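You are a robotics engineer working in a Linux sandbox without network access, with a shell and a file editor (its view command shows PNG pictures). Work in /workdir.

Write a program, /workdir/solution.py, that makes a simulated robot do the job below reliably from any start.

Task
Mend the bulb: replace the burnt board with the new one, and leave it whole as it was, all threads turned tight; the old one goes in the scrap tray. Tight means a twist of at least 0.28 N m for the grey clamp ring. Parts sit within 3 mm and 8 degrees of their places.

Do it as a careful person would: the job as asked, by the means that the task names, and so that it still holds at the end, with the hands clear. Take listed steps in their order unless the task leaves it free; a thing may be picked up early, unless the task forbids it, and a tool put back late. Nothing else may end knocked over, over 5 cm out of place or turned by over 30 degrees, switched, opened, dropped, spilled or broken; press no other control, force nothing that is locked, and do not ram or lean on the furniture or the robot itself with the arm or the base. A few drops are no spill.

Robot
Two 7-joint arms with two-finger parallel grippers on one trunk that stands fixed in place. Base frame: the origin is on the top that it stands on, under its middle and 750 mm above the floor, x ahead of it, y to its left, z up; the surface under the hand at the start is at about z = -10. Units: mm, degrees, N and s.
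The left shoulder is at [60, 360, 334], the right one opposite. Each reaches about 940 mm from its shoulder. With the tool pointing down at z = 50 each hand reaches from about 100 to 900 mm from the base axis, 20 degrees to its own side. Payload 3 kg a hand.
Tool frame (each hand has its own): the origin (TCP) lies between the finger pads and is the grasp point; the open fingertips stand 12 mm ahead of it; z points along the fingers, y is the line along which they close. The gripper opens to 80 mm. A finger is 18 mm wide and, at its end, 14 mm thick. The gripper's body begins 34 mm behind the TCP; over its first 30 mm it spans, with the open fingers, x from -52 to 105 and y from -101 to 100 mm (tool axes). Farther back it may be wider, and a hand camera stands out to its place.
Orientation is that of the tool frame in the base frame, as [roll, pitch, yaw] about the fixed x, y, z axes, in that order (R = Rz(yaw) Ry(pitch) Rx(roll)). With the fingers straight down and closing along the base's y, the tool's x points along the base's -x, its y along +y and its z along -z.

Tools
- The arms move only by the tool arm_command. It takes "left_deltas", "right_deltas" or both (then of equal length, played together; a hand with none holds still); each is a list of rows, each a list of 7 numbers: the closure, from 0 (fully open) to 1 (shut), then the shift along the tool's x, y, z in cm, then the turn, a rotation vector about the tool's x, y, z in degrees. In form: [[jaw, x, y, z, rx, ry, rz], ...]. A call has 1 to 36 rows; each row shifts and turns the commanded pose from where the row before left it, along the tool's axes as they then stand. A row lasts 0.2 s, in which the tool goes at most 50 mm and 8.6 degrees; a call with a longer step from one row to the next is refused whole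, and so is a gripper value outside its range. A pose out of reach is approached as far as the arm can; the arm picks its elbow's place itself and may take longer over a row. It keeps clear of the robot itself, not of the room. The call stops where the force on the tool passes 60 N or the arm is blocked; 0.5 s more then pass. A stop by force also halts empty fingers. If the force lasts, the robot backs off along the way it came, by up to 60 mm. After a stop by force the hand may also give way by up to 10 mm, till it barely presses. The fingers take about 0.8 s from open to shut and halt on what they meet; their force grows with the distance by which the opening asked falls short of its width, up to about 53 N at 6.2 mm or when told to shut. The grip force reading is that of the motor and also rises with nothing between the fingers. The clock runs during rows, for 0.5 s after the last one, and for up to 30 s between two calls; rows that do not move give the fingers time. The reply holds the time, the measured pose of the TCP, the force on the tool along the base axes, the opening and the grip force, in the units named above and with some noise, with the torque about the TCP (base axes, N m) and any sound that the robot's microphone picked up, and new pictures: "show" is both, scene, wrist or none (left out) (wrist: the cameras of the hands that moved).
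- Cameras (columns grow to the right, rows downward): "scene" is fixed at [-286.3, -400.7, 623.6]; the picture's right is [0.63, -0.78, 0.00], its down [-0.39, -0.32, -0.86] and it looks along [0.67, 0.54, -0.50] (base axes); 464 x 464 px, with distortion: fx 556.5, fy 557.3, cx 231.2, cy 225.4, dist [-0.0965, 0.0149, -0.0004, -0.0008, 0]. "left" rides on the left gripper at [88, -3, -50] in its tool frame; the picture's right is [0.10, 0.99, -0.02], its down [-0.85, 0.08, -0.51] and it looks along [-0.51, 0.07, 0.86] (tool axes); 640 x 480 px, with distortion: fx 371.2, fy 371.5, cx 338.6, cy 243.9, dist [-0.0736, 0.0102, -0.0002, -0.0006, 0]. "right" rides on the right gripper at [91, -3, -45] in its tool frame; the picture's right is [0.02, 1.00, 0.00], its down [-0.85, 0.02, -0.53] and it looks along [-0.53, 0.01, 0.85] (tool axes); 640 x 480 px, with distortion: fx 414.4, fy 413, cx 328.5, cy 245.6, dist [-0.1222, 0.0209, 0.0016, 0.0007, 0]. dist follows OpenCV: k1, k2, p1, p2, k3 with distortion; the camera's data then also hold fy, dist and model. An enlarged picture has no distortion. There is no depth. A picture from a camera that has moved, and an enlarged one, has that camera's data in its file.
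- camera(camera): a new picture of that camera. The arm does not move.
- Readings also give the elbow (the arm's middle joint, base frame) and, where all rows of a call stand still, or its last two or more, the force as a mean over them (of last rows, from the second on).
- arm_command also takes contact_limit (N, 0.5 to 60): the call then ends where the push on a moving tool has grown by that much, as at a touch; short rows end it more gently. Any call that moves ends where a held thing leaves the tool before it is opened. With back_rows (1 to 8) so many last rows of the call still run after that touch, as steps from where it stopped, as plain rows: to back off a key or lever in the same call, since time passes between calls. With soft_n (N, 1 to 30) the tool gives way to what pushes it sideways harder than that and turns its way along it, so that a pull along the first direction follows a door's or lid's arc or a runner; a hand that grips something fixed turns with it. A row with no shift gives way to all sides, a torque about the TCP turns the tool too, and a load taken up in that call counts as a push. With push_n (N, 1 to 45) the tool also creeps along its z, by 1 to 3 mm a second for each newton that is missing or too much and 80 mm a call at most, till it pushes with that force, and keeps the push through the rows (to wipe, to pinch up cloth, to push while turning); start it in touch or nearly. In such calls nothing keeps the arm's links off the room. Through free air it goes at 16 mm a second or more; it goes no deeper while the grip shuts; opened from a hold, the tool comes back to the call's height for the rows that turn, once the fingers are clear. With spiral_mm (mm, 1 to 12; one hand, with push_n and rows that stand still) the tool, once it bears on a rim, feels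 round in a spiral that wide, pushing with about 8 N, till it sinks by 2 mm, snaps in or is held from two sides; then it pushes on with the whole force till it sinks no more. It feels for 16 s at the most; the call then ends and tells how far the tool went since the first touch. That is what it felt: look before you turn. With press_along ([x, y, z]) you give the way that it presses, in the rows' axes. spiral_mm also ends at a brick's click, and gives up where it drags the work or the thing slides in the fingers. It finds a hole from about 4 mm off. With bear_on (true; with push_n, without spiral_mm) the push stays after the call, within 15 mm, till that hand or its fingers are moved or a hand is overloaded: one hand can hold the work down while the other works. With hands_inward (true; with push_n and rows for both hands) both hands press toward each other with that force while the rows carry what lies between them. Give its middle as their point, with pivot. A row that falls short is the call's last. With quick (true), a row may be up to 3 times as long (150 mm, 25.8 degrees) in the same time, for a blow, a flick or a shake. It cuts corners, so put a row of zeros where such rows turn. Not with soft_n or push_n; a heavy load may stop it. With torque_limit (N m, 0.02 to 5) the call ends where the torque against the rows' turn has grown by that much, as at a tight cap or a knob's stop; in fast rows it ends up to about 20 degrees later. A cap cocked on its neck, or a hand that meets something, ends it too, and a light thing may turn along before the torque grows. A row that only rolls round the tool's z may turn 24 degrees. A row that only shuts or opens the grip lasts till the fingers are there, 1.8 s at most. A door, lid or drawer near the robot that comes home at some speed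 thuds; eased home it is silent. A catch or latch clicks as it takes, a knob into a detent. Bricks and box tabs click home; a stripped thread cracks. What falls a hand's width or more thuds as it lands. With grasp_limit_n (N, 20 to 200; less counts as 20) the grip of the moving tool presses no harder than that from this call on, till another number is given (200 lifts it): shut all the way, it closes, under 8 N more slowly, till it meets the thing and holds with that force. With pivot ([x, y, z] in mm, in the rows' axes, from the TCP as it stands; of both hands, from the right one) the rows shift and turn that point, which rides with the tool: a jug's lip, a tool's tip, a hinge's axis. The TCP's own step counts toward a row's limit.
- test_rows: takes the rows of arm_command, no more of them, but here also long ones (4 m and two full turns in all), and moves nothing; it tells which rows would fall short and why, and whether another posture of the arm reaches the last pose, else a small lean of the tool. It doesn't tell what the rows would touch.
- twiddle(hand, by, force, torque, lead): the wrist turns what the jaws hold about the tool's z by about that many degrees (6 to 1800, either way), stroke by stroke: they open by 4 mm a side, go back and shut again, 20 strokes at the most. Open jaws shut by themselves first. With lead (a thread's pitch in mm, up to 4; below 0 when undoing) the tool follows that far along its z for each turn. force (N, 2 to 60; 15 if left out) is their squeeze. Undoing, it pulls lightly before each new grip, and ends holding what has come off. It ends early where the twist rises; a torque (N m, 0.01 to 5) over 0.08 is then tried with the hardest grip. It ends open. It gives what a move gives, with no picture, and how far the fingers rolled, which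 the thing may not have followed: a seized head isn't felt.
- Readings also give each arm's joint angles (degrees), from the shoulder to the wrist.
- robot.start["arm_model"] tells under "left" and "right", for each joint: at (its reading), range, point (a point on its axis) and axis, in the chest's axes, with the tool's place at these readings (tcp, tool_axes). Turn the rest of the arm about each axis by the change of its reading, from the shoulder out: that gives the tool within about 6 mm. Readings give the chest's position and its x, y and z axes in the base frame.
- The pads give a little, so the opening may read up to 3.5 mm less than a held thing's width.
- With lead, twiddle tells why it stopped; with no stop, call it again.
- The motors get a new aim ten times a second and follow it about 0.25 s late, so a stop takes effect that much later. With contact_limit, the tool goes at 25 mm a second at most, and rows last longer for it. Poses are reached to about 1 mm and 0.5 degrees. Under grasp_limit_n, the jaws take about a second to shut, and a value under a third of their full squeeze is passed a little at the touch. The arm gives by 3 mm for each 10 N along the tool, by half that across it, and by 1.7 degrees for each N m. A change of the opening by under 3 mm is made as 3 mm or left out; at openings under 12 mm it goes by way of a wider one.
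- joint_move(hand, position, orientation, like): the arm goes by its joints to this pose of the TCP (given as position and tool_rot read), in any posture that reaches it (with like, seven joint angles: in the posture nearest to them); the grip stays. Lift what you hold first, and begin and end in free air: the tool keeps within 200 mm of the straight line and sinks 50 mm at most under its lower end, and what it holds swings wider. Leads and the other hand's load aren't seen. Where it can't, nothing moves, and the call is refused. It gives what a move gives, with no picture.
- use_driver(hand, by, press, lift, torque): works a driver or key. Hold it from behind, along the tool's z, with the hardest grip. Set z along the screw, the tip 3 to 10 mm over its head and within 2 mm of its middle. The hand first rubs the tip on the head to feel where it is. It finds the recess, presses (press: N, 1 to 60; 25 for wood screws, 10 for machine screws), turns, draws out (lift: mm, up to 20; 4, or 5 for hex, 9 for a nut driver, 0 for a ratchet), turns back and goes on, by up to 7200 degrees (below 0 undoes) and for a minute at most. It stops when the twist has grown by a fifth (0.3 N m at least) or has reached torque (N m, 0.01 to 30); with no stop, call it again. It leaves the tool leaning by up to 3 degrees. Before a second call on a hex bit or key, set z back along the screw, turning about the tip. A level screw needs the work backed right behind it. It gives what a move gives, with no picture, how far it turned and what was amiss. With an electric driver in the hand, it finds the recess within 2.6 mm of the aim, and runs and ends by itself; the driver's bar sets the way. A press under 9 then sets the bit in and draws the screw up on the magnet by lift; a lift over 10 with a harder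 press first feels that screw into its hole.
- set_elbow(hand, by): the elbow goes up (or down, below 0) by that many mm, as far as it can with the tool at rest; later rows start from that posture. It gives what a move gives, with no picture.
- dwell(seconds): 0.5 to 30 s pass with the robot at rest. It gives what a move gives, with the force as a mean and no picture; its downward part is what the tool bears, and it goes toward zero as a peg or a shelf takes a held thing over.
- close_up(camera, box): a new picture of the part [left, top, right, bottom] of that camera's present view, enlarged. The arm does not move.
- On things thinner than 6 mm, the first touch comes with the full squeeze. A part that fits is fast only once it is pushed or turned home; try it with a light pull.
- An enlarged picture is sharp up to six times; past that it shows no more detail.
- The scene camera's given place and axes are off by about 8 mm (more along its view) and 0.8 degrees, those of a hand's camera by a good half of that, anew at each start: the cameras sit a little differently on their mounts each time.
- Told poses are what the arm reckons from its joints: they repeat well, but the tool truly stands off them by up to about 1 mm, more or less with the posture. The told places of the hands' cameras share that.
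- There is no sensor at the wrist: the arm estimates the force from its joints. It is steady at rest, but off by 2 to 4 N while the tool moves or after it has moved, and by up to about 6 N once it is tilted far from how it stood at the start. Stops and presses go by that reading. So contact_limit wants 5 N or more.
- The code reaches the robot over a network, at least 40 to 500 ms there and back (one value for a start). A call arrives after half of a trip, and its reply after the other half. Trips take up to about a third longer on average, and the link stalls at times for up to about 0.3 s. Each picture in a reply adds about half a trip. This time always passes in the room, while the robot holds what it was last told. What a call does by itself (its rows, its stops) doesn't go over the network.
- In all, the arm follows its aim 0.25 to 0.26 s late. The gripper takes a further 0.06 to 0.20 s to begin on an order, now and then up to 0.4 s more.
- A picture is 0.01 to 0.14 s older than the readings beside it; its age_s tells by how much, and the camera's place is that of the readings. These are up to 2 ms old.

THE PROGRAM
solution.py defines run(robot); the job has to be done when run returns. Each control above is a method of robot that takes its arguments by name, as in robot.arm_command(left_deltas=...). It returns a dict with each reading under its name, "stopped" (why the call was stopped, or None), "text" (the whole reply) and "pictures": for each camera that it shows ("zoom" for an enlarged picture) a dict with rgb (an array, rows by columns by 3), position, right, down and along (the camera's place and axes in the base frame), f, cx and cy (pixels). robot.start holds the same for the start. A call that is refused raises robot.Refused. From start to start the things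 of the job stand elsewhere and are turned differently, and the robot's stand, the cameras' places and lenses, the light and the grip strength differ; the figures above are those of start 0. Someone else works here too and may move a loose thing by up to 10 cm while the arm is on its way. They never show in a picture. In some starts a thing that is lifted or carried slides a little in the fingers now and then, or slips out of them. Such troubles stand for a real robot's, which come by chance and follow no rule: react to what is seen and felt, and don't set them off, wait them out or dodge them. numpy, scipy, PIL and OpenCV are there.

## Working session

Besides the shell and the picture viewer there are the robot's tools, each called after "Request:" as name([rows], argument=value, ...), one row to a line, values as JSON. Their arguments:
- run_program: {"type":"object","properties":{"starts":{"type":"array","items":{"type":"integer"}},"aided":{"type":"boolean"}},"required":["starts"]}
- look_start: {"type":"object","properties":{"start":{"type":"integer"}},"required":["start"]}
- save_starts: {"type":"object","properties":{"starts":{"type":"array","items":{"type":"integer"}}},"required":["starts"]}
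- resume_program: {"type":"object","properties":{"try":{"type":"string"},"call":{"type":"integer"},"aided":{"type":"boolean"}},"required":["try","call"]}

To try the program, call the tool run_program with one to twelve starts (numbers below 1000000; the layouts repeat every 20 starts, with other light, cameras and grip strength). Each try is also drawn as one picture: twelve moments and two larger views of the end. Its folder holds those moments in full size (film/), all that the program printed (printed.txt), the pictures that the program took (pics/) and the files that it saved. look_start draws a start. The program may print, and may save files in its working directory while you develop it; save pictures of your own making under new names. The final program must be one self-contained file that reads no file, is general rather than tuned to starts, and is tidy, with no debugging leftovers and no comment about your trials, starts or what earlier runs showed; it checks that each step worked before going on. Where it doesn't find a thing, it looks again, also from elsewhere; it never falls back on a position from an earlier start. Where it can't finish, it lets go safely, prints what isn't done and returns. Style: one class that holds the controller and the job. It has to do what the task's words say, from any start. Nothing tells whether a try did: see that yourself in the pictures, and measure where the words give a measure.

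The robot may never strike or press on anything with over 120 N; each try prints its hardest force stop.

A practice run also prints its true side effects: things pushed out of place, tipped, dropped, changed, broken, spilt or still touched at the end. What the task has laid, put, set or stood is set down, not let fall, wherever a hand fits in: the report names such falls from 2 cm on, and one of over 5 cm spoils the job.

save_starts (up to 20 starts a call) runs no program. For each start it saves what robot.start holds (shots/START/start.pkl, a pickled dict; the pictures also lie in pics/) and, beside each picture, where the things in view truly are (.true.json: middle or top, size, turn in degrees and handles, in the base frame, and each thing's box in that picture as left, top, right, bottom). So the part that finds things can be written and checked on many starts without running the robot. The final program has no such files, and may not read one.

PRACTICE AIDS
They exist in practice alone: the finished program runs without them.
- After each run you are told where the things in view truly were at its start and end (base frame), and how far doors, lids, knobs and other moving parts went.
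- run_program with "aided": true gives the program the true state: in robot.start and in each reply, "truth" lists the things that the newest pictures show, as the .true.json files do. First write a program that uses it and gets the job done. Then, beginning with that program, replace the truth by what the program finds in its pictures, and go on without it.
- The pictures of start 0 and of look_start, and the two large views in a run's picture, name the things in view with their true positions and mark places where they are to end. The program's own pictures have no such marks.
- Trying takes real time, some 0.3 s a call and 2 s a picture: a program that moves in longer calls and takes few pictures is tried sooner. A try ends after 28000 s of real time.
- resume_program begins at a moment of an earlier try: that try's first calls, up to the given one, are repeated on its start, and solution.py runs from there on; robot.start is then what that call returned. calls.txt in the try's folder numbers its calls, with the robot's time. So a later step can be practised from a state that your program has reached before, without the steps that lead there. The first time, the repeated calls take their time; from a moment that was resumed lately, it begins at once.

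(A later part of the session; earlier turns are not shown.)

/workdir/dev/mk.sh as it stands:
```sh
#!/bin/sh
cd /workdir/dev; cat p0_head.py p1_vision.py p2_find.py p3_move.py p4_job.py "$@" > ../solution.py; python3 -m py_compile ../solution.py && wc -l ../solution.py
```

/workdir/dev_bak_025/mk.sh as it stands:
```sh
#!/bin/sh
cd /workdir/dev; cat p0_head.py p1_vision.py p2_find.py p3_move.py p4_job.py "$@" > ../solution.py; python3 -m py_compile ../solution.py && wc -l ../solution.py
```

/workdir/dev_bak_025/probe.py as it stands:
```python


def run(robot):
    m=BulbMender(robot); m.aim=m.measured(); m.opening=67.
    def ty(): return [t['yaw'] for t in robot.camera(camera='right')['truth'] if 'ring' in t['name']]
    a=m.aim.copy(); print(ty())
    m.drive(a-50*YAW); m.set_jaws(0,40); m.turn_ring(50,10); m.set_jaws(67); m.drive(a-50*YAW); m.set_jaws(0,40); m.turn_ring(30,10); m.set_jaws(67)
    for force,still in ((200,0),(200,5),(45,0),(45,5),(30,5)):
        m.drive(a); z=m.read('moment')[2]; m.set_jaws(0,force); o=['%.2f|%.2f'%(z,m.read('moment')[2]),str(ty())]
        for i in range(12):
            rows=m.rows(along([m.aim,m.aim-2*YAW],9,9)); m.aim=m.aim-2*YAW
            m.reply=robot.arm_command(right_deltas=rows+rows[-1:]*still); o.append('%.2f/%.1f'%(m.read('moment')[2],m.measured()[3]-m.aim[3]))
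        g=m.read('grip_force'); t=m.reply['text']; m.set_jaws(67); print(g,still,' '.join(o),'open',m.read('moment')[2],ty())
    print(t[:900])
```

```bash
cd /workdir/dev && cat p1_vision.py p2_find.py
```

```text
    # ------------------------------------------------------------------ pictures

    def make_view(self, picture, pose, width):
        """A picture with its lens, the hand's pose and the pixels that the fingers leave free."""
        camera = frame(picture["position"])
        camera[:3, :3] = np.transpose([picture["right"], picture["down"], picture["along"]])
        lens = np.array([[picture["f"], 0, picture["cx"]],
                         [0, picture.get("fy") or picture["f"], picture["cy"]], [0, 0, 1]])
        rgb = np.ascontiguousarray(picture["rgb"], np.uint8)
        view = SimpleNamespace(
            rgb=rgb, log=np.log(cv2.GaussianBlur(rgb.astype(np.float32), (0, 0), 1.0) + 4),
            lens=lens, dist=np.array(picture.get("dist", np.zeros(5)), float), told=camera,
            tool=hand_frame(pose), free=np.ones(rgb.shape[:2], np.uint8), masks=None, features=None)
        for side in (-1, 1):
            corners = [(face * x, side * (width / 2 + y), z) for face in (-1, 1)
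                       for x, y, z in ((10, -1, 12.5), (10, 15, 12.5), (12, -2.5, 0), (13, -1, -26), (13, 30, -26))]
            outline = self.project(view, transform(view.tool, corners))
            cv2.fillConvexPoly(view.free, cv2.convexHull(outline.astype(np.int32)), 0)
        return view

    def eye(self, view):
        """The camera's frame, corrected for how it sits on its mount."""
        return view.told @ self.mount

    def project(self, view, points):
        local = transform(inv(self.eye(view)), points)
        x, y = np.moveaxis(local[..., :2] / np.maximum(local[..., 2:], 1.0), -1, 0)
        k1, k2, p1, p2, k3 = view.dist
        r2 = np.minimum(x * x + y * y, 3.0)
        gain = 1 + r2 * (k1 + r2 * (k2 + r2 * k3)) + 2 * np.clip(p1 * y + p2 * x, -0.02, 0.02)
        return np.stack([x * gain + p2 * r2, y * gain + p1 * r2], -1) * view.lens.diagonal()[:2] + view.lens[:2, 2]

    @staticmethod
    def rays(view, pixels):
        """Unit rays through pixels, in the camera's axes."""
        flat = cv2.undistortPoints(np.array(pixels, float).reshape(-1, 1, 2), view.lens, view.dist)[:, 0]
        return unit(np.c_[flat, np.ones(len(flat))])

    def sample(self, view, points, *images):
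        """Whether each point is in sight, and what the images hold there."""
        column, row = np.moveaxis(np.rint(self.project(view, points)).astype(int), -1, 0)
        rows, columns = view.free.shape
        inside = (row > 2) & (row < rows - 3) & (column > 2) & (column < columns - 3)
        row, column = row * inside, column * inside
        return [inside & (view.free[row, column] > 0)] + [image[row, column] for image in images]

    # ------------------------------------------------------------------ colours

    @staticmethod
    def tones(view):
        """Green over red, green over blue, and brightness, all as logarithms."""
        red, green, blue = np.moveaxis(view.log, -1, 0)
        return np.dstack([green - red, green - blue, (red + green + blue) / 3])

    def learn_colours(self, views):
        """Takes the colour of white things, that of the table and how wear shifts it from views of the bench."""
        whites, tables, shifts = [], [], []
        for view in views:
            tones = self.tones(view)[::3, ::3][view.rgb[::3, ::3].max(-1) < 245]
            table = np.median(tones[abs(tones[:, 2] - np.percentile(tones[:, 2], 35)) < 0.2], 0)
            tables.append(table)
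            whites.append(tones[tones[:, 2] > table[2] + 0.5])
            shifts.append(tones[(abs(tones - table - [-0.11, 0.05, 0.05]) < [0.06, 0.13, 0.18]).all(1)] - table)
        self.white = np.median(np.concatenate(whites), 0) * [1, 1, 0]
        self.table_tone = np.median(tables, 0) - self.white
        shifts = np.concatenate(shifts)
        self.wear = np.median(shifts[:, 1] / shifts[:, 0])

    def masks(self, view):
        """The pixels of each kind of surface."""
        if view.masks is None:
            cyan, yellow, level = np.moveaxis(cv2.blur(self.tones(view), (3, 3)) - self.white, -1, 0)
            table_cyan, table_yellow, table_level = self.table_tone
            green = (cyan + 1.3 * yellow) / (table_cyan + 1.3 * table_yellow)
            plain = np.hypot(cyan - table_cyan, yellow - table_yellow) < 0.06
            level = level - (np.median(level[plain]) if plain.mean() > 0.03 else table_level)
            grey = (abs(cyan - 0.02) < 0.08) & (green < 0.5)
            paint = ((green > 0.55) & (abs(cyan - table_cyan + 0.03) < 0.17) & (level < 0.35)
                     & (yellow > 0.4 * table_yellow) & (yellow < table_yellow + 0.2))
            faded = (abs(yellow - table_yellow - self.wear * (cyan - table_cyan)) < 0.04) & (abs(level) < 0.28)
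            wooden = (yellow > max(0.12, 0.75 * table_yellow)) & (abs(level) < 0.42)
            worn = (abs(cyan - table_cyan + 0.18) < 0.18) & (faded | wooden)
            table = ndimage.binary_propagation(ndimage.binary_erosion(paint, iterations=4), mask=paint | worn)
            table |= ~ndimage.binary_propagation(ndimage.binary_erosion(~table, iterations=4), mask=~table)
            white = grey & (abs(yellow + 0.02) < 0.14) & (level > 0.2)
            shaded = (abs(cyan - 0.02) < 0.08) & (abs(yellow - 0.04) < 0.14) & (green < 0.75) & ~faded
            blue = (cyan - yellow > 0.2) & (yellow < -0.07)
            brown = (cyan < -0.1) & (cyan + yellow > -0.15) & (level < 0.1)
            view.masks = {
                "table": ndimage.binary_erosion(table, iterations=4), "green": paint, "blue": blue, "white": white,
                "red": (cyan < -0.55) & (cyan + yellow < -0.3),
                "grey": ndimage.binary_closing(grey & (abs(yellow + 0.12) < 0.11) & (level < 0.3), iterations=3),
                "milky": ndimage.binary_propagation(white, mask=white | shaded),
                "new": ndimage.binary_closing(white | blue, iterations=6),
                "burnt": ndimage.binary_closing(brown | grey & (level < -0.5), iterations=6)}
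        return view.masks

    def share(self, views, kind, points):
        """The share of the views in which each point shows this kind of surface."""
        hits, seen = np.zeros((2,) + points.shape[:-1])
        for view in views:
            visible, hit = self.sample(view, points, self.masks(view)[kind])
            hits += hit & visible
            seen += visible
        return hits / np.maximum(seen, min(2, len(views)))

    def layer(self, height):
        """The map's cells at a height over the table."""
        cells = np.moveaxis(np.indices(MAP_CELLS), 0, -1) * CELL + MAP_CORNER
        return np.dstack([cells, np.full(MAP_CELLS, self.table + height)])

    # ------------------------------------------------------------------ calibration

    def matches(self, views):
        """Features seen in two views: both view numbers and both rays."""
        sift = cv2.SIFT_create(1200, contrastThreshold=0.02, enable_precise_upscale=True)
        for view in views:
            if view.features is None:
                grey = cv2.createCLAHE(2, (4, 4)).apply(cv2.cvtColor(view.rgb, cv2.COLOR_RGB2GRAY))
                keys, marks = sift.detectAndCompute(grey, cv2.erode(view.free, np.ones((25, 25))))
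                view.features = self.rays(view, [key.pt for key in keys]), np.sqrt(marks / marks.sum(1, keepdims=True))
        found = []
        for (i, a), (j, b) in combinations(enumerate(views), 2):
            nearest = cv2.BFMatcher().knnMatch(a.features[1], b.features[1], k=2)
            pairs = [(m.queryIdx, m.trainIdx) for m, other in nearest if m.distance < 0.78 * other.distance]
            if len(pairs) < 8 or norm(a.told[:3, 3] - b.told[:3, 3]) < 30:
                continue
            first, second = np.transpose(pairs)
            rows = np.c_[np.tile([i, j], (len(pairs), 1)), a.features[0][first], b.features[0][second]]
            miss = self.skew(rows[:, 2:5] @ a.told[:3, :3].T, rows[:, 5:8] @ b.told[:3, :3].T,
                             b.told[:3, 3] - a.told[:3, 3])
            rows = rows[abs(miss) < 0.05]
            if len(rows) >= 8:
                found.append(rows[::max(1, len(rows) // 60)])
        if len(found) < 6:
            raise RuntimeError("the pictures have too little in common to check the camera")
        return np.concatenate(found)

    @staticmethod
    def skew(first, second, baseline):
        """The angle (radians) by which two rays miss each other."""
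        across = np.cross(unit(baseline), first), np.cross(unit(baseline), second)
        return (across[0] * second).sum(-1) / np.hypot(norm(across[0], axis=-1), norm(across[1], axis=-1))

    def calibrate(self, views):
        """Finds how the camera sits on its mount from matched features."""
        found = self.matches(views)
        first, second = found[:, :2].astype(int).T
        told = np.array([view.told for view in views])
        mount_spread, view_spread = np.repeat([5.0, 0.5], 3), np.repeat([0.3, 0.04], 3)

        def sight_lines(errors):
            each = errors[:6] * mount_spread + errors[6:].reshape(-1, 6) * view_spread
            axes = told[:, :3, :3] @ Rotation.from_rotvec(each[:, 3:], degrees=True).as_matrix()
            eyes = told[:, :3, 3] + np.einsum("nij,nj->ni", told[:, :3, :3], each[:, :3])
            return (np.einsum("nij,nj->ni", axes[first], found[:, 2:5]),
                    np.einsum("nij,nj->ni", axes[second], found[:, 5:8]), eyes[second] - eyes[first])

        def misfit(errors, tolerance):
            miss = self.skew(*sight_lines(errors))
            return np.r_[np.sign(miss) * np.sqrt(np.log1p((miss / tolerance) ** 2)), errors]

        errors = np.zeros(6 + 6 * len(views))
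        for tolerance in (0.01, 0.003, 0.0012):
            errors = least_squares(misfit, errors, args=(tolerance,), max_nfev=12).x
        self.mount = frame(*(errors[:6] * mount_spread).reshape(2, 3))

    # ------------------------------------------------------------------ fitting round parts

    @staticmethod
    def outline(tubes, eye):
        """The visible edge points of a part and their directions, in its frame."""
        angles = np.arange(0, 360, 7.5)
        facing, distance = np.degrees(np.arctan2(eye[1], eye[0])), norm(eye[:2])
        points, tangents = [], []
        for inner, outer, foot, top, edge in tubes:
            for radius, height in product((inner, outer), [foot] if edge else [foot, top]):
                if radius > 0:
                    points.append(circle(radius, height, angles))
                    tangents.append(circle(1, 0, angles + 90))
            if edge:
                core, along = circle(outer - edge, top - edge, angles), circle(1, 0, angles + 90)
                bulge = unit(np.cross(along, eye - core))
                bulge *= np.sign(bulge[:, 2:])
                outward = (bulge[:, :2] * core[:, :2]).sum(1) > 0
                points.append((core + edge * bulge)[outward])
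                tangents.append(along[outward])
            if distance > outer:
                for side in (-1, 1):
                    limb = facing + side * np.degrees(np.arccos(outer / distance))
                    points.append(circle(outer, np.arange(foot + 1, top - edge, 2.0), limb))
                    tangents.append(np.tile([0, 0, 1.0], (len(points[-1]), 1)))
        points, tangents = np.concatenate(points), np.concatenate(tangents)
        sight = points[:, None] + unit(eye - points)[:, None] * np.arange(0, 70, 0.7)[:, None]
        visible = tube_distance(tubes, sight).min(1) > -0.2
        return points[visible], tangents[visible]

    def edges(self, view, tubes, place, reach):
        """Outline points in sight, their normals, how far along these an edge lies (nan: none), its contrast."""
        eye = self.eye(view)[:3, 3]
        points, tangents = self.outline(tubes, transform(inv(place), eye))
        points, tangents = transform(place, points), tangents @ place[:3, :3].T
        visible = self.sample(view, points)[0]
        points, tangents = points[visible], tangents[visible]
        normals = unit(np.cross(tangents, points - eye))
        if not len(points):
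            return np.zeros((0, 8))
        pixel = norm(points.mean(0) - eye) / view.lens[0, 0]
        step = max(pixel, 0.15, reach / 8)
        offsets = np.arange(-20, 21) * step
        profile = 0
        for along in (-2, 0, 2):
            line = (points + along * step * tangents)[:, None] + normals[:, None] * offsets[:, None]
            profile = profile + cv2.remap(view.log, self.project(view, line).astype(np.float32), None,
                                          cv2.INTER_LINEAR, borderMode=cv2.BORDER_REPLICATE) / 3
        contrast = norm(profile[:, 3:-1] - profile[:, 1:-3], axis=-1)
        slope = norm(np.exp(profile[:, 2:]) - np.exp(profile[:, :-2]), axis=-1)
        before, here, after = slope[:, :-2], slope[:, 1:-1], slope[:, 2:]
        at = offsets[2:-2] + step * (after - before) / np.maximum(4 * here - 2 * before - 2 * after, 1e-6)
        merit = (here >= np.maximum(before, after)) * (contrast > 0.05) * contrast / (contrast + 0.15)
        merit = merit * np.exp(-0.5 * (at / max(reach, pixel)) ** 2)
        best = np.arange(len(points)), merit.argmax(1)
        return np.c_[points, normals, np.where(merit[best] > 0.01, at[best], np.nan), contrast[best]]

    def fit(self, views, tubes, place, spread, axes=np.eye(3), reach=4.0):
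        """Moves a part's model onto the edges in the views.

        spread tells how far it may shift along and turn about the axes, and grow.
        Gives the place, the growth and the share of the outline that lies on an edge.
        """
        tubes, spread = np.array(tubes, float), np.array(spread, float)
        moved, growth = np.zeros(7), 1.0
        for window in np.geomspace(reach, 0.4, 8):
            found = np.concatenate([self.edges(view, tubes * growth, place, window) for view in views])
            points, normals, offsets = np.split(found[np.isfinite(found[:, 6])], [3, 6], axis=1)
            if len(points) < 15:
                return place, growth, 0.0
            arms = points - place[:3, 3]
            slopes = np.c_[normals @ axes, np.radians(np.cross(arms, normals) @ axes), (arms * normals).sum(1)] * spread
            change = np.zeros(7)
            for _ in range(4):
                misses = offsets[:, 0] - slopes @ change
                weighted = slopes.T / (window ** 2 + 4 * misses ** 2)
                change = np.linalg.solve(weighted @ slopes + np.eye(7), weighted @ offsets[:, 0] - moved)
            moved += change
            change = change * spread
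            place = frame(place[:3, 3] + axes @ change[:3], axes @ change[3:6]) @ frame(-place[:3, 3]) @ place
            growth *= 1 + change[6]
        return place, growth, (abs(misses) < 0.6).sum() / len(found)

    # ------------------------------------------------------------------ finding things

    @staticmethod
    def peaks(score, least, count):
        """The indices of the highest separate peaks of a score over the map."""
        found = np.argwhere((score == ndimage.maximum_filter(score, 11)) & (score > least))
        return sorted(map(tuple, found), key=lambda cell: -score[cell])[:count]

    def find_bulb(self, views):
        """A white dome over a blue vice: sets the bulb's frame and size, the table's height and the plate's frame."""
        white, blue = self.share(views, "white", self.layer(105)), self.share(views, "blue", self.layer(32))
        score = (cv2.blur(white, (7, 7)) - cv2.blur(white, (25, 25))) * cv2.blur(blue, (13, 13))
        fits = []
        for cell, size in product(self.peaks(score, 0.01, 3), (0.9, 0.95, 1.0, 1.05, 1.1)):
            guess = frame(self.layer(FLANGE_HEIGHT * size)[cell])
            place, growth, support = self.fit(views, np.multiply(HEAD, size), guess, [8, 8, 8, 0, 0, 0, 0.05], reach=6)
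            fits.append((support, size * growth, place))
        support, self.size, self.bulb = max(fits, key=lambda fit: fit[0], default=(0, 1.0, None))
        if support < 0.55:
            return False
        self.table = self.bulb[2, 3] - FLANGE_HEIGHT * self.size
        rim = np.clip(circle(100, 10, np.arange(0, 360, 4)), [-64, -44, 0], [64, 44, 10]) * self.size
        plates = [frame([*self.bulb[:2, 3], self.table], [0, 0, yaw]) for yaw in range(0, 180, 2)]
        self.plate = min(plates, key=lambda plate: self.share(views, "green", transform(plate, rim)).sum())
        return True

    def find_tray(self, views):
        """The red tray: sets its frame and its half length and width."""
        labels, count = ndimage.label(self.share(views, "red", self.layer(20)) > 0.6)
        for label in range(1, count + 1):
            cells = self.layer(0)[labels == label][:, :2].astype(np.float32)
            middle, sides, yaw = cv2.minAreaRect(cells)
            if 60 < min(sides) and 85 < max(sides) < 170 and len(cells) * CELL ** 2 > 0.8 * np.prod(sides):
                self.tray = frame([*middle, self.table], [0, 0, yaw])
                self.tray_half = np.array(sides) / 2 + 1
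                return True
        return False

    def sightings(self, part, views):
        """Places where something of a part's colour and size lies, the likeliest first."""
        heights = np.arange(5, 200, 10)
        points = np.stack([self.layer(height) for height in heights], 2)
        share = ndimage.grey_closing(self.share(views, part.colour, points) ** 2, (7, 7, 1))
        share[self.own_room(self.layer(0)) < 5] = 0
        span, rise = 2 * int(part.radius * 0.8 / CELL) + 1, int(part.radius / 5) + 1
        inner = ndimage.uniform_filter(share, (span, span, 1))
        around = ndimage.uniform_filter(share, (2 * span + 3, 2 * span + 3, 1))
        score = inner * (inner - np.maximum(around, np.roll(inner, -rise, 2)))
        aside = norm(points[..., :2] - self.bulb[:2, 3], axis=-1)
        score[(heights > np.where(aside < 60, 130, 30)) | (aside < 35) & (heights < 75)] = 0
        score[ndimage.binary_erosion(self.solid[:, :, 16], iterations=3)] = 0
        score *= (score > 0.02) * np.exp(-norm(points[..., :2] - part.last_seen[:2], axis=-1) / 600)
        return [points[cell] for cell in self.peaks(score, 0, 7)]

    def recognise(self, part, views, centre):
        """How a part lies near a point, on whichever face, and how well that fits the views."""
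        views = sorted((view for view in views if self.sample(view, centre)[0]),
                       key=lambda view: norm(view.told[:3, 3] - centre))[:5]
        if len(views) < 2:
            return frame(centre), 0.0
        cube = centre + np.moveaxis(np.mgrid[-28:29, -28:29, -28:29], 0, -1) * 2.5
        hull = ndimage.gaussian_filter(self.share(views, part.colour, cube) ** 2 * (cube[..., 2] > self.table - 3), 0.8)
        tilts = [(tilt, yaw) for tilt in range(0, 181, 15)
                 for yaw in np.linspace(0, 360, 1 + int(23 * np.sin(np.radians(tilt))), endpoint=False)]
        turns = Rotation.from_rotvec([circle(tilt, 0, yaw) for tilt, yaw in tilts], degrees=True)
        skins = np.einsum("nij,pj->npi", turns.as_matrix(), part.skin - part.middle)
        guesses = [frame([*centre[:2] + shift, self.table]) for shift in product((-7, 0, 7), repeat=2)]
        for resting in (True, False):
            middles = np.outer(self.table - centre[2] - skins[..., 2].min(1), [0, 0, resting])
            moves = np.r_[np.zeros((1, 3)), np.eye(3), -np.eye(3)] * [1, 1, not resting]
            for step in (16, 8, 8, 4, 4, 4, 2, 2, 2, 1, 1):
                options = middles[:, None] + step * moves
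                cells = np.moveaxis(options[:, :, None] + skins[:, None], -1, 0) / 2.5 + 28
                cover = ndimage.map_coordinates(hull, cells, order=1).mean(-1)
                middles = options[np.arange(len(tilts)), cover.argmax(1)]
            guesses += [frame(centre + middles[i], turns[i].as_rotvec(degrees=True)) @ frame(-part.middle)
                        for i in {0, len(tilts) - 1, *np.argsort(-cover.max(1))[:6]}]
        best = max((self.judge(part, views, guess) for guess in guesses), key=lambda verdict: verdict[2])
        flips = [best[0], best[0] @ frame(2 * part.middle, [180, 0, 0])]
        return max([best] + [self.judge(part, views, guess) for guess in flips], key=lambda verdict: verdict[2])[:2]

    def judge(self, part, views, guess):
        """Fits a part from a guess; gives its place, its likeness, and that weighted by the edges explained."""
        place, _, support = self.fit(views, part.tubes, guess, [5, 5, 3, 6, 6, 6, 0], reach=3)
        skin = transform(place, part.skin)
        hover = min(skin[:, 2].min() - self.table, self.job_room(skin, part).min())
        likeness = support * self.cover(part, views, place) ** 0.5 * np.interp(hover, [-6, -4, 6, 10], [0, 1, 1, 0.7])
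        offsets, contrasts = np.concatenate([self.edges(view, part.tubes, place, 0.5) for view in views]).T[6:]
        return place, likeness, likeness ** 2 * np.minimum(contrasts[abs(offsets) < 0.6], 0.6).sum()

    def cover(self, part, views, place):
        """The share of a part so placed that shows its colour."""
        skin = transform(place, part.middle + 0.92 * (part.skin - part.middle))
        seen = np.concatenate([self.sample(view, skin, self.masks(view)[part.colour]) for view in views], 1)
        return seen.all(0).sum() / max(seen[0].sum(), 20)

    def yellow_spots(self, view, place, radius):
        """The rays to small yellow things near a frame, and where they cross its x-y plane."""
        eye = self.eye(view)
        yellow = (view.log[..., :2] + [0, 0.25]).min(-1) - view.log[..., 2]
        disc = circle(np.arange(6, 18.1, 0.5)[:, None], 0, np.arange(0, 360, 3))
        visible, tones = self.sample(view, transform(place, disc), yellow)
        plain, peak = np.percentile(tones[visible], [50, 99.5]) if visible.any() else (0, 1)
        least = np.clip(plain, -0.1, 0.25) + np.clip(0.45 * (peak - plain), 0.15, 0.55)
        _, _, stats, pixels = cv2.connectedComponentsWithStats((yellow > least).astype(np.uint8))
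        rays = self.rays(view, np.nan_to_num(pixels)) @ eye[:3, :3].T
        depths = (place[:3, 3] - eye[:3, 3]) @ place[:3, 2] / (rays @ place[:3, 2])
        areas = stats[:, cv2.CC_STAT_AREA] * (depths / view.lens[0, 0]) ** 2 * (rays @ eye[:3, 2]) ** 3
        spots = transform(inv(place), eye[:3, 3] + rays * depths[:, None])[:, :2]
        keep = (areas > 2.5) & (areas < 25) & (norm(spots, axis=1) < radius)
        return rays[keep], spots[keep]

    def fit_leds(self, view, guess, spread, axes=np.eye(3)):
        """The new board's place from its ring of LEDs, with x through its holes; None if not there."""
        leds = circle(LED_RADIUS, 2.0, np.arange(15, 360, 30)) * self.size
        rays, spots = self.yellow_spots(view, guess @ frame([0, 0, leds[0, 2]]), 32)
        spots, pattern = spots @ [1, 1j], leds[:, :2] @ [1, 1j]
        best, place = 3.0, None
        for (a, b), other in product(combinations(spots, 2), pattern[[2, 3, 4, -2, -3, -4]]):
            turn = (b - a) / (other - pattern[0])
            middle = a - turn * pattern[0]
            merit = np.exp(-abs(middle + turn * pattern[:, None] - spots).min(1) ** 2 / 2).sum()
            if merit > best and abs(abs(turn) - 1) < 0.15:
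                best, place = merit, guess @ frame([middle.real, middle.imag, 0], [0, 0, np.angle(turn, deg=True)])
        if place is None:
            return None

        def placed(change):
            change = (change * spread).reshape(2, 3) @ axes.T
            return frame(place[:3, 3] + change[0], change[1]) @ frame(-place[:3, 3]) @ place

        def misses(change):
            lines = transform(placed(change), leds) - self.eye(view)[:3, 3]
            return np.cross(lines[:, None], rays)

        change = np.zeros(6)
        for tolerance in (3.0, 1.2, 0.5):
            pairs = norm(misses(change), axis=-1) < tolerance
            if pairs.sum() < 4:
                return None
            change = least_squares(lambda x: np.r_[misses(x)[pairs].ravel() / 0.1, x], change, loss="soft_l1").x
        options = [placed(change) @ frame(turn=[0, 0, spin]) for spin in range(0, 180, 30)]
        return max(options, key=lambda option: self.chip_match(view, option) + 8 * abs(option[:3, 0] @ guess[:3, 0]))

    def chip_match(self, view, place):
        """How well a board so placed has its black chips and its holes where the view shows them."""
        x, y = np.mgrid[-13:13.1:0.5, -13:13.1:0.5].reshape(2, -1)
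        chips, holes = (abs(x) < 2.7) & (abs(abs(y) - 10) < 1.7), np.hypot(abs(x) - PIN_RADIUS, y) < 1.8
        points = np.c_[x, y, 1.5 + chips] * self.size
        eye = transform(inv(place), self.eye(view)[:3, 3])
        sight = points[:, None] + unit(eye - points)[:, None] * np.arange(40)[:, None]
        visible, level = self.sample(view, transform(place, points), view.log[..., 0])
        visible &= tube_distance(self.new.tubes[1:], sight).min(1) > 0.6
        if not visible.any():
            return 0.0
        dark = np.clip((np.percentile(level[visible], 70) - level - 0.5) * 3, -1, 1)
        return dark[visible & chips].sum() + np.maximum(dark[visible & holes], 0).sum()

    def find_pins(self, views):
        """The frame of the board's seat, with x through the two pins; None if they are not seen."""
        level = self.bulb @ frame([0, 0, (SEAT_HEIGHT + 4) * self.size])
        sights, first = [], None
        for view in views:
            rays, spots = self.yellow_spots(view, level, (PIN_RADIUS + 4) * self.size)
            if len(spots) == 2:
                first = spots[0] if first is None else first
                sights.append((self.eye(view)[:3, 3], rays[np.argsort(spots @ first)]))
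        if len(sights) < 2:
            return None
        pins = []
        for side in (0, 1):
            across = [(np.eye(3) - np.outer(rays[side], rays[side]), eye) for eye, rays in sights]
            pins.append(np.linalg.solve(sum(a for a, _ in across), sum(a @ eye for a, eye in across)))
        line, middle = pins[1] - pins[0], np.mean(pins, 0)
        if abs(norm(line) - 2 * PIN_RADIUS * self.size) > 2:
            return None
        return frame([*middle[:2], self.bulb[2, 3] + SEAT_HEIGHT * self.size],
                     [0, 0, np.degrees(np.arctan2(line[1], line[0]))])

    # ------------------------------------------------------------------ the room

    def carve(self, views):
        """Marks as empty all space through which the views show the table; the rest may be solid."""
        for view in views:
            cells = np.argwhere(~self.empty)
            points = cells * CELL + [*MAP_CORNER, self.table + CELL]
            self.empty[tuple(cells.T)] = np.all(self.sample(view, points, self.masks(view)["table"]), 0)
        standing = np.logical_and.accumulate(~self.empty, 2)
        self.solid = ndimage.maximum_filter(standing, (15, 15, 1)) & ~self.empty

    def chart(self):
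        """Takes the robot and the things of the job out of the map; works out the distance to the rest."""
        cells = self.layer(0)
        ahead, aside = cells[..., 0], abs(cells[..., 1])
        self.empty[(ahead < 90) | (ahead < 185) & (aside > 220)] = True
        self.empty[norm(cells[..., :2] - self.bulb[:2, 3], axis=-1) < 88 * self.size] = True
        self.empty[(abs(transform(inv(self.tray), cells)[..., :2]) < self.tray_half + 18).all(-1), :24] = True
        if self.new.place is not None:
            self.empty[norm(cells[..., :2] - self.new.place[:2, 3], axis=-1) < 36, :16] = True
        self.carve([])
        # A rod too thin to be seen may stand up from the top of a thing.
        tops = self.solid.sum(2)
        tops *= (tops == ndimage.maximum_filter(tops, 11)) & (tops >= 11)
        self.solid |= np.arange(self.solid.shape[2]) < 2 * ndimage.maximum_filter(tops, 5)[..., None]
        self.distances = ndimage.distance_transform_edt(~self.solid, CELL).astype(np.float32)
```

```bash
cd /workdir/dev && cat p3_move.py wrap.py probe.py
```

```text
    def own_room(self, points):
        """How far points are from the robot's mast, its stands and its idle shoulder."""
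        gaps = [tube_distance([(0, 60, -20, 60, 0)], points),
                tube_distance([(0, 78, -20, 150, 0), (0, 36, 0, 900, 0)], points + [45, 0, 0])]
        for hand, mirror in MIRROR.items():
            stand = points - SHOULDER * mirror[:3] * [1, 1, 0]
            gaps += [tube_distance([(0, 88, -20, 150, 0), (0, 72, 0, 410, 0)], stand),
                     block_distance([100, 112], 2, stand)]
            if hand != self.hand:
                turn = mirror[3] * self.reply[f"{hand}_joint angles"][0]
                housings = circle(np.array([-80, 50, 85]), [334, 270, 334], turn - 90)
                gaps += [norm(stand - housing, axis=-1) - 72 for housing in housings]
        return np.min(gaps, 0)

    def job_room(self, points, ignore):
        """How far points are from the bulb in its vice, the tray and the loose parts."""
        fixture, tray = transform(inv(self.plate), points), transform(inv(self.tray), points)
        gaps = [block_distance(np.multiply([66, 46], self.size), 15, fixture),
                block_distance(np.multiply([37, 31], self.size), 42, fixture),
                tube_distance(np.multiply(BODY, self.size), points - self.bulb[:3, 3]),
                np.maximum(block_distance(self.tray_half, 26, tray),
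                           np.minimum(-block_distance(self.tray_half - 5, 999, tray), tray[..., 2] - 4))]
        gaps += [tube_distance(part.tubes, transform(inv(part.place), points))
                 for part in self.parts if part.place is not None and part is not ignore]
        return np.min(gaps, 0)

    def room(self, points, ignore=None):
        """How far points are from the robot itself, the wall and everything on the table."""
        cells = np.moveaxis((points - [*MAP_CORNER, self.table + CELL]) / CELL, -1, 0)
        over = np.maximum(cells[2] - MAP_LAYERS + 1, 0) * CELL
        mapped = np.hypot(ndimage.map_coordinates(self.distances, cells, order=1, mode="nearest"), over) - 8
        return np.min([mapped, 585 - points[..., 0], self.own_room(points), self.job_room(points, ignore)], 0)

    # ------------------------------------------------------------------ planning

    def wrists(self, tools):
        """Where the wrist stands from the shoulder, in the arm's usual posture."""
        axis = tools[:, :3, 2]
        flange = tools[:, :3, 3] - 207 * axis - SHOULDER * MIRROR[self.hand][:3]
        return flange - 88 * unit(flange - axis * (flange * axis).sum(1, keepdims=True))

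    def slack(self, poses):
        """How far hand poses are from the ends of the arm's reach and of the wrist's turn."""
        wrists = self.wrists(hand_frame(poses))
        turn = (poses[:, 3] - heading(wrists)) * MIRROR[self.hand][3]
        folded = np.hypot(norm(wrists[:, :2], axis=1), np.maximum(wrists[:, 2], 0))
        return np.min([folded - 218, 680 - norm(wrists, axis=1), turn + 90, 160 - turn], 0)

    @staticmethod
    def elbows(wrists):
        """Where the elbow stands from the shoulder when it is as high as it can be."""
        span = norm(wrists, axis=1, keepdims=True)
        foot = np.clip((span ** 2 + 327 ** 2 - 393 ** 2) / (2 * span), -326, 326)
        upward = unit([0, 0, 1] - wrists * wrists[:, 2:] / span ** 2)
        return unit(wrists) * foot + upward * np.sqrt(327 ** 2 - foot ** 2)

    def forearms(self, tools):
        """The middles of the forearm's spheres."""
        wrists = self.wrists(tools)
        axes = np.stack([self.elbows(wrists) - wrists, unit(np.cross(wrists, tools[:, :3, 2]))], 1)
        return SHOULDER * MIRROR[self.hand][:3] + wrists[:, None] + FOREARM[:, :2] @ axes

    def clearance(self, poses, opening, ignore=None):
        """How freely the arm, the hand and what it holds stand at these poses."""
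        tools, half = hand_frame(poses), opening / 2
        fingers = [(x, side * (half + y), z, radius) for side in (-1, 1) for x, y, z, radius in (
            (-6, 4, 8, 4), (6, 4, 8, 4), (-6, 11, 8, 4), (6, 11, 8, 4), (0, 10, -6, 11), (0, 15, -23, 13))]
        load = []
        if self.held is not None and self.held is not ignore:
            load = [(*point, 2) for point in transform(self.in_hand, self.held.skin[::2])]
        spheres = np.array(fingers + load + list(HAND))
        points = np.einsum("nij,pj->npi", tools[:, :3, :3], spheres[:, :3]) + tools[:, None, :3, 3]
        points, radii = np.concatenate([points, self.forearms(tools)], 1), np.r_[spheres[:, 3], FOREARM[:, 2]]
        gaps = np.minimum(self.room(points, ignore) - radii, 2 * (points[..., 2] - radii - self.table))
        gaps[:, :len(fingers)] *= 3
        return gaps.min(1)

    def merits(self, poses, opening, ignore=None, lift=0):
        """How good poses are that are come down to from a lift above; minus infinity if they won't do.

        After several mishaps tighter poses will do, if there are no others.
        """
        both = np.concatenate([poses, poses + lift * UP])
        merit = np.full(len(both), -np.inf)
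        slack = self.slack(both)
        if (slack > 0).any():
            gaps = self.clearance(both[slack > 0], opening, ignore)
            lack = np.maximum(LEAST_CLEARANCE - gaps, 0)
            merit[slack > 0] = np.where(lack > 4 * max(self.retries - 1, 0), -np.inf, np.minimum(gaps, 28) - 10 * lack)
        return (merit + 0.3 * np.minimum(slack, 30)).reshape(2, -1).min(0)

    def allowed(self, waypoints):
        """Whether the robot says that the hand can go through these poses."""
        rows = self.rows(along([self.aim, *waypoints], 200, 40))
        try:
            return "fall short" not in self.robot.test_rows(**{f"{self.hand}_deltas": rows})["text"]
        except self.robot.Refused:
            return False

    def free_run(self, waypoints, ends, margin):
        """The pose up to which a way is free. Next to the ends of a move, less than the margin will do."""
        poses = np.r_[ends, along(waypoints, 8, 4)]
        gaps, slack = self.clearance(poses, self.width()), self.slack(poses)
        apart = norm((poses[:, None] - ends) * (1 - UP), axis=-1)
        needs = np.minimum((np.minimum(gaps[:2] - 1.5, 5) + 0.3 * apart).min(1), margin)
        free = (gaps > needs) & (slack > min(*slack[:2], 0) - 3)
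        return poses[2 + np.cumprod(free[3:]).sum()]

    def search_route(self, ends, margin):
        """A free way between two poses, grown at random from both until they meet; None if they don't."""
        weights, span = np.array([1, 1, 1, 2, 4, 4]), np.array([110, 110, 300, 90, 15, 0])
        trees = [[[end]] for end in ends]
        for number in range(400):
            target = self.chance.uniform(ends.min(0), ends.max(0)) + span * self.chance.uniform(UP - 1, 1) ** 3
            for tree in trees[::(-1) ** number]:
                way = tree[norm(([way[-1] for way in tree] - target) * weights, axis=1).argmin()]
                target = self.free_run([way[-1], target], ends, margin)
                tree.append(way + [target])
            if np.allclose(trees[0][-1][-1], trees[1][-1][-1]):
                route, rest = [ends[0]], trees[0][-1][1:] + trees[1][-1][::-1]
                while rest:
                    direct = [np.allclose(self.free_run([route[-1], pose], ends, margin), pose) for pose in rest]
                    farthest = max(np.flatnonzero(direct), default=0)
                    route, rest = route + [rest[farthest]], rest[farthest + 1:]
                return route
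        return None

    def routes(self, goal):
        """Free ways to a pose, each with the step to take it in: first up, across and down, then any."""
        ends = np.array([self.aim, goal])
        for rise in range(0, 330, 20):
            route = [self.aim, *ends + np.outer(ends[:, 2].max() + rise - ends[:, 2], UP), goal]
            if np.allclose(self.free_run(route, ends, 15), goal):
                yield route, 35
                break
        for margin in (15, LEAST_CLEARANCE - 1):
            route = self.search_route(ends, margin)
            if route is not None:
                yield route, 20

    def approach(self, poses, merits, lift=0):
        """Brings the hand to a lift above the best of the poses that it can get to; gives that pose.

        After a mishap chance has a say, so that the same choice is not made over and over.
        """
        merits = merits + self.chance.normal(0, max(self.retries - 1, 0), len(poses))
        self.raise_elbow()
        for _ in range(12):
            if not np.isfinite(merits).any():
                break
            pose = poses[merits.argmax()]
            merits[merits.argmax()] = -np.inf
            for route, step in self.routes(pose + lift * UP):
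                if self.allowed([*route, pose]):
                    self.follow(route, step)
                    return pose.copy()
            merits -= 12 * np.exp(-norm(poses - pose, axis=1) / 40)
        raise RuntimeError("the hand finds no free way")

    def follow(self, route, step):
        """Takes a route; where it ends by coming down among the things, the hand feels its way."""
        goal = route[-1]
        low = goal[2] < min(route[-2][2] - 1, self.table + 110)
        self.drive(*route[:len(route) - low], step=step)
        if low and self.feel_down(goal, 14, 5):
            self.drive(self.aim + 25 * UP, step=8)
            raise RuntimeError("the hand touched something that it had not seen")
        self.raise_elbow()
        self.aim = self.aim + 0.4 * (self.measured() - self.aim)

    def travel(self, pose):
        self.approach(np.array([pose], float), [0])

    # ------------------------------------------------------------------ the arm

    def read(self, name):
        return np.array(self.reply[f"{self.hand}_{name}"], float)

    def width(self):
        return float(self.read("grip_width"))

    def measured(self):
        roll, pitch, yaw = self.read("tool_rot")
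        return np.r_[self.read("position"), self.aim[3:] + wrap([yaw - 180, -pitch, roll - 180] - self.aim[3:])]

    def rows(self, poses):
        """The rows that lead through these poses."""
        tools = hand_frame(poses)
        steps = inv(tools[:-1]) @ tools[1:]
        turns = Rotation.from_matrix(steps[:, :3, :3]).as_rotvec(degrees=True)
        return np.c_[np.full(len(steps), 1 - self.opening / 80), steps[:, :3, 3] / 10, turns].tolist()

    def drive(self, *waypoints, step=40, turn=8, **limits):
        """Moves the hand through the waypoints; tells whether a limit ended the move early."""
        poses = along([self.aim, *waypoints], step, turn)
        for first in range(0, len(poses) - 1, 35):
            stretch = poses[first:first + 36]
            self.reply = self.robot.arm_command(**{f"{self.hand}_deltas": self.rows(stretch)}, **limits)
            self.listen()
            stopped, short = self.reply["stopped"], "out of reach" in self.reply["text"]
            self.aim = self.measured() if stopped or short else stretch[-1]
            self.check_grip()
            if short or stopped and "asked" not in stopped:
                raise RuntimeError(f"the arm did not get there: {stopped or 'out of reach'}")
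            if stopped:
                if "contact_limit" in limits:
                    line = along(stretch, 0.1, turn)
                    self.aim = line[norm(line - self.aim, axis=1).argmin()]
                return True
        return False

    def raise_elbow(self):
        """Puts the elbow back on top, where the plans take it to be, if it has wandered to one side."""
        top = SHOULDER * MIRROR[self.hand][:3] + self.elbows(self.wrists(hand_frame([self.aim])))[0]
        astray = top - self.read("elbow")
        if norm(astray) > 75:
            with suppress(self.robot.Refused):
                self.reply = self.robot.set_elbow(hand=self.hand, by=float(max(astray[2], 10)))

    def listen(self):
        """Notes whether the dome's catch was last heard to take or to let go."""
        for word in re.findall(r"pop|snap", self.reply["text"].partition("heard")[2]):
            self.snapped = word == "snap"

    def check_grip(self):
        if self.held is not None and self.width() < 0.7 * self.held_width:
            part, self.held = self.held, None
            part.last_seen = self.aim[:3]
            raise RuntimeError(f"the {part.name} slipped out of the fingers")

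    def set_jaws(self, opening, force=200):
        self.opening = min(opening, 80.0)
        self.drive(grasp_limit_n=force)

    def feel_down(self, pose, force=7, step=4):
        """Goes slowly to a pose; tells whether the hand touched something on the way."""
        return self.drive(pose, step=step, contact_limit=force)

    def take_over(self, hand):
        """Goes on with this hand, lifted above everything on the bench."""
        self.hand, self.aim = hand, np.zeros(6)
        self.aim = self.measured()
        self.drive(self.aim + max(400 - self.aim[2], 0) * UP)

    def rest(self):
        """Takes the arm out of the other's way."""
        self.drive(REST * MIRROR[self.hand])
        with suppress(self.robot.Refused):
            self.reply = self.robot.joint_move(hand=self.hand, position=self.aim[:3].tolist(),
                                               orientation=[180, 0, 180], like=REST_JOINTS)

    # ------------------------------------------------------------------ looking

    def look(self):
        """A view from the hand's camera; what the hand holds is left out of it."""
        view = self.make_view(self.robot.camera(camera=self.hand)["pictures"][self.hand], self.measured(), self.width())
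        self.camera = SimpleNamespace(on_tool=inv(view.tool) @ view.told, lens=view.lens, shape=view.free.shape)
        if self.held is not None:
            outline = self.project(view, transform(view.tool @ self.in_hand, 1.15 * self.held.skin))
            cv2.fillConvexPoly(view.free, cv2.convexHull(outline.astype(np.int32)), 0)
        return view

    def look_closely(self, point, radius):
        """An enlarged view of what lies within a radius of a point."""
        local = transform(inv(hand_frame(self.measured()) @ self.camera.on_tool @ self.mount), point)
        whole = np.array(self.camera.shape[::-1])
        half = whole * np.clip(radius * self.camera.lens[0, 0] / local[2] / whole[1], 0.09, 0.5)
        middle = np.clip((self.camera.lens @ local)[:2] / local[2], half, whole - half)
        reply = self.robot.close_up(camera=self.hand, box=[int(edge) for edge in (*middle - half, *middle + half)])
        return self.make_view(reply["pictures"]["zoom"], self.measured(), self.width())

    def look_around(self, point, distance, count, radius=None):
        """Views of a point from several sides; enlarged ones if a radius is given."""
        options = np.array(list(product(YAWS[::2], (-15, 0, 15, 30), (1, 1.25, 1.6, 2.1))))
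        poses = np.zeros((len(options), 6))
        poses[:, 3:5] = options[:, :2]
        cameras = hand_frame(poses) @ self.camera.on_tool
        sights = cameras[:, :3, :3] @ unit(np.array([0, -0.08, 1]))
        poses[:, :3] = point - cameras[:, :3, 3] - sights * distance * options[:, 2:]
        lines = point - sights[:, None] * np.linspace(45, distance * options[:, 2:], 25, axis=1)
        merits = (self.merits(poses, self.width()) - 25 * options[:, 2] - 0.1 * abs(options[:, 1])
                  + 1.5 * np.clip(self.room(lines).min(1), -20, 15))
        views, apart = [], np.full(len(poses), 50.0)
        for _ in range(count):
            self.approach(poses, merits + apart - 0.04 * norm(poses - self.aim, axis=1))
            views.append(self.look() if radius is None else self.look_closely(point, radius))
            cosines = np.clip(sights @ unit(point - views[-1].told[:3, 3]), -1, 1)
            apart = np.minimum(apart, np.degrees(np.arccos(cosines)))
        return views

    def sweep(self, poses):
        """Views of the whole bench from high above it."""
        views = []
        for pose in poses * MIRROR[self.hand]:
            if self.allowed([pose]):
                self.drive(pose)
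                views.append(self.look())
        return views



# ---- development wrapper
import pickle as _pk, time as _tm, contextlib as _cl, traceback as _tb, sys as _sys
np.set_printoptions(precision=1, suppress=True, linewidth=200)
_FAULTS=[('remove_dome',8),('remove_ring',15),('scrap_old_board',25),('fit_new_board',20),('fit_new_board',-22),('fit_ring',-45),('fit_dome',-40),('scrap_old_board',70),('remove_dome',60),('fit_new_board',-4)]
class _Spy:
    def __init__(s, robot): s.r=robot; s.start=robot.start; s.Refused=robot.Refused; s.T={}; s.n=0; s.m=None; k=int(__import__('re').findall(r'start(\d+)',__import__('os').getcwd()+'start0')[0]); s.fault=_FAULTS[(k-1000)//20%10] if 1000<=k<2000 else None; s.upd(robot.start)
    def upd(s, r):
        for t in r.get('truth') or []:
            if 'centre' in t: s.T[t['name']]=t
    def __getattr__(s, name):
        def call(**kw):
            if name=='arm_command' and s.fault and s.m.held is not None and s.m.step==s.fault[0] and s.m.lifted is not None:
                rows=kw['right_deltas']; T=hand_frame(s.m.aim)
                for j,row in enumerate(rows):
                    n=int(norm(row[1:4])*2)+1
                    for i in range(1,n+1):
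                        part=[row[0]]+[x*i/n for x in row[1:]]; P=T@frame(np.multiply(part[1:4],10),part[4:])
                        d=norm(P[:2,3]-s.m.lifted[:2]) if s.fault[1]>=0 else -norm(P[:2,3]-s.m.bulb[:2,3])
                        if d>=s.fault[1]:
                            s.fault=None; print('FAULT at',P[:3,3]); call(right_deltas=rows[:j]+[part]); call(right_deltas=[[max(1-(s.m.held_width+14)/80,0),0,0,0,0,0,0]])
                            return dict(call(right_deltas=[[1,0,0,0,0,0,0]]),stopped='the held thing left the tool')
                    T=P
            try: r=getattr(s.r,name)(**kw)
            except s.Refused as x: s.n+=1; print('REFUSED',name,x); raise
            s.n+=1; s.upd(r); h=s.m.hand
            if name=='arm_command':
                known=('clock','left_','right_','chest','pictures','right joints','left joints')
                print(f"   #{s.n} t{r['clock']} n{len(kw[h+'_deltas'])}",r[h+'_position'],r[h+'_tool_rot'],'F',r[h+'_contact_force'],'Mz',r[h+'_moment'][2],'w',r[h+'_grip_width'],r[h+'_grip_force'],'q',[int(a) for a in r[h+'_joint angles']],*[k[:7]+str(v) for k,v in kw.items() if 'delt' not in k],*[t[:170] for t in r['text'].split('\n') if not t.startswith(known)])
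            elif name in('set_elbow','joint_move'): print(f'   #{s.n}',name,kw.get('by'),s.m.reply[kw['hand']+'_elbow'],'->',r[kw['hand']+'_elbow'],r[kw['hand']+'_position'],r[kw['hand']+'_grip_width'],r[kw['hand']+'_grip_force'],'q',[int(a) for a in r[kw['hand']+'_joint angles']],r['clock']-s.m.reply['clock'],r['stopped'])
            elif name=='test_rows' and 'every row' not in r['text']: print(f'   #{s.n} test',r['text'][:200].replace('\n',' '))
            return r
        return call
def _pl(P): return None if P is None else f'{P[:3,3]} ax{np.degrees(P[:3,2])} yaw{heading(P[:3,0]):.1f}'
class Dev(BulbMender):
    k=0; lifted=None; step=None
    def lift_off(s,part):
        s.lifted=None; BulbMender.lift_off(s,part); s.lifted=s.aim[:3].copy()
    def true(s,part):
        for k,t in s.robot.T.items():
            if part.name in k: return f"TRUE {t['centre'][:2]} {t['foot_top_z']} tilt{t['tilt']} yaw{t['yaw']}"
        return ''
    def make_view(s,p,pose,width):
        s.k+=1; f=_sys._getframe(2); tag=f.f_code.co_name
        if tag=='look_around': tag=f.f_back.f_code.co_name
        q=dict(p,truth=dict(s.robot.T),pose=pose,width=width,call=s.robot.n,state={k:getattr(s,k) for k in('mount','table','size','bulb','seat','tray','tray_half','plate','white','table_tone','in_hand')},held=s.held and s.held.name,places={x.name:x.place for x in(s.dome,s.ring,s.old,s.new) if x})
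        _pk.dump(q,open(f"{s.k:03d}_{tag}{'' if 'dist' in p else '_z'}.pkl",'wb')); return BulbMender.make_view(s,p,pose,width)
    def attempt(s,step):
        s.step=step.__name__; print('STEP',step.__name__,'call',s.robot.n); r=BulbMender.attempt(s,step)
        if step.__name__ in('survey','measure_ring','measure_pins') and r: print('BULB',_pl(s.bulb),'size %.3f table %.1f'%(s.size,s.table),'seat',_pl(s.seat),'mount',s.mount[:3,3],s.true(s.dome) if step.__name__=='survey' else '')
        return r
    def confirm(s,part):
        b=part.place; r=BulbMender.confirm(s,part); print('CONFIRM',s.k,part.name,_pl(part.place),'was',b[:3,3],'sup %.2f'%s.sup,s.true(part)); return r
    def fit(s,*a,**k):
        r=BulbMender.fit(s,*a,**k); s.sup=max(r[2],s.sup if getattr(s,'supk',0)==s.k else 0); s.supk=s.k; return r
    def inspect_held(s):
        b=s.in_hand; r=BulbMender.inspect_held(s); print('HELD',s.k,s.held.name,r,_pl(s.in_hand),'was',_pl(b),'world',_pl(hand_frame(s.measured())@s.in_hand),'sup %.2f'%s.sup,s.true(s.held)); return r
    def recognise(s,part,views,c):
        r=BulbMender.recognise(s,part,views,c); print('far' if _sys._getframe(1).f_code.co_name!='search' else 'NEAR','RECOGNISE',s.k,part.name,c,_pl(r[0]),'q %.2f'%r[1],s.true(part)); return r
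    def approach(s,poses,merits,lift=0):
        t=_tm.time(); n=np.isfinite(merits).sum()
        try: p=BulbMender.approach(s,poses,merits,lift)
        except RuntimeError: print('APPROACH failed',n,'of',len(poses),_sys._getframe(1).f_code.co_name); raise
        print('APPROACH',_sys._getframe(1).f_code.co_name,p,f'{n}/{len(poses)} clear %.0f slack %.0f'%(s.clearance(s.aim[None],s.width())[0],s.slack(p[None])[0])); return p
    def search_route(s,ends,margin):
        t=_tm.process_time(); r=BulbMender.search_route(s,ends,margin); print('SEARCH',ends[0],ends[1],margin,r and len(r),'%.1fs'%(_tm.process_time()-t)); return r
    def lower(s,pose):
        r=BulbMender.lower(s,pose); print('LOWER %.1f'%r); return r
    def tighten_ring(s,*a):
        r=BulbMender.tighten_ring(s,*a); print('TWIST %.2f'%r); return r
def run(robot):
    t=_tm.time()
    with open('log.txt','w',buffering=1) as f, _cl.redirect_stdout(f):
        spy=_Spy(robot); spy.m=Dev(spy)
        try: spy.m.mend()
        except Exception: print('CRASH',_tb.format_exc()[-900:].replace('\n','|'))
    L=[l[:900 if l.startswith('CRASH') else 110].strip() for l in open('log.txt') if l.startswith(('Mishap','Not done','The bulb','CRASH','While'))]
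    L=[l[:50] if l.startswith('Not') else 'OK' if l.startswith('The bulb') else l.replace('Mishap: ','') for l in L]; L=[l+(' x%d'%L.count(l))*(L.count(l)>1) for l in dict.fromkeys(L)]
    print(' / '.join(L[:5]+L[5:][-1:]),'real %d s'%(_tm.time()-t)); open('cwd.txt','w').write(__import__('os').getcwd())


def run(robot):
    def show(tag,r):
        c=robot.camera(camera='right'); cv2.imwrite(tag+'.png',np.ascontiguousarray(c['pictures']['right']['rgb'][:,:,::-1]))
        print(tag,r.get('right_position'),r.get('right_contact_force'),r.get('right_grip_width'),[(t['centre'],t['foot_top_z'],t['tilt']) for t in c.get('truth') or [] if 'ring' in t['name']])
    show('a',robot.start)
    show('b',robot.arm_command(right_deltas=[[1-67.9/80,0,0,0,0,0,0]],grasp_limit_n=200))
    show('c',robot.arm_command(right_deltas=[[1-67.9/80,0,0,-1,0,0,0]]*3+[[1-67.9/80,0,0,0,0,0,0]]))
```

```bash
cd /workdir/dev && ./mk.sh && ls /workdir && ls /workdir/runs 2>/dev/null | tail -30
```

```text
1427 ../solution.py
__pycache__
dev
dev_bak_025
pics
runs
shots
solution.py
start0
026_start13
026_start14
026_start40
026_start41
026_start42
026_start43
026_start44
026_start45
026_start46
026_start47
027_start1005
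027_start1027
027_start1049
027_start1071
027_start1092
027_start1115
027_start1137
027_start1158
027_start1163
027_start1184
028_start1005
028_start1030
028_start1049
028_start1083
028_start1086
028_start1115
028_start1146
028_start1163
029_start1005
030_start1005
```

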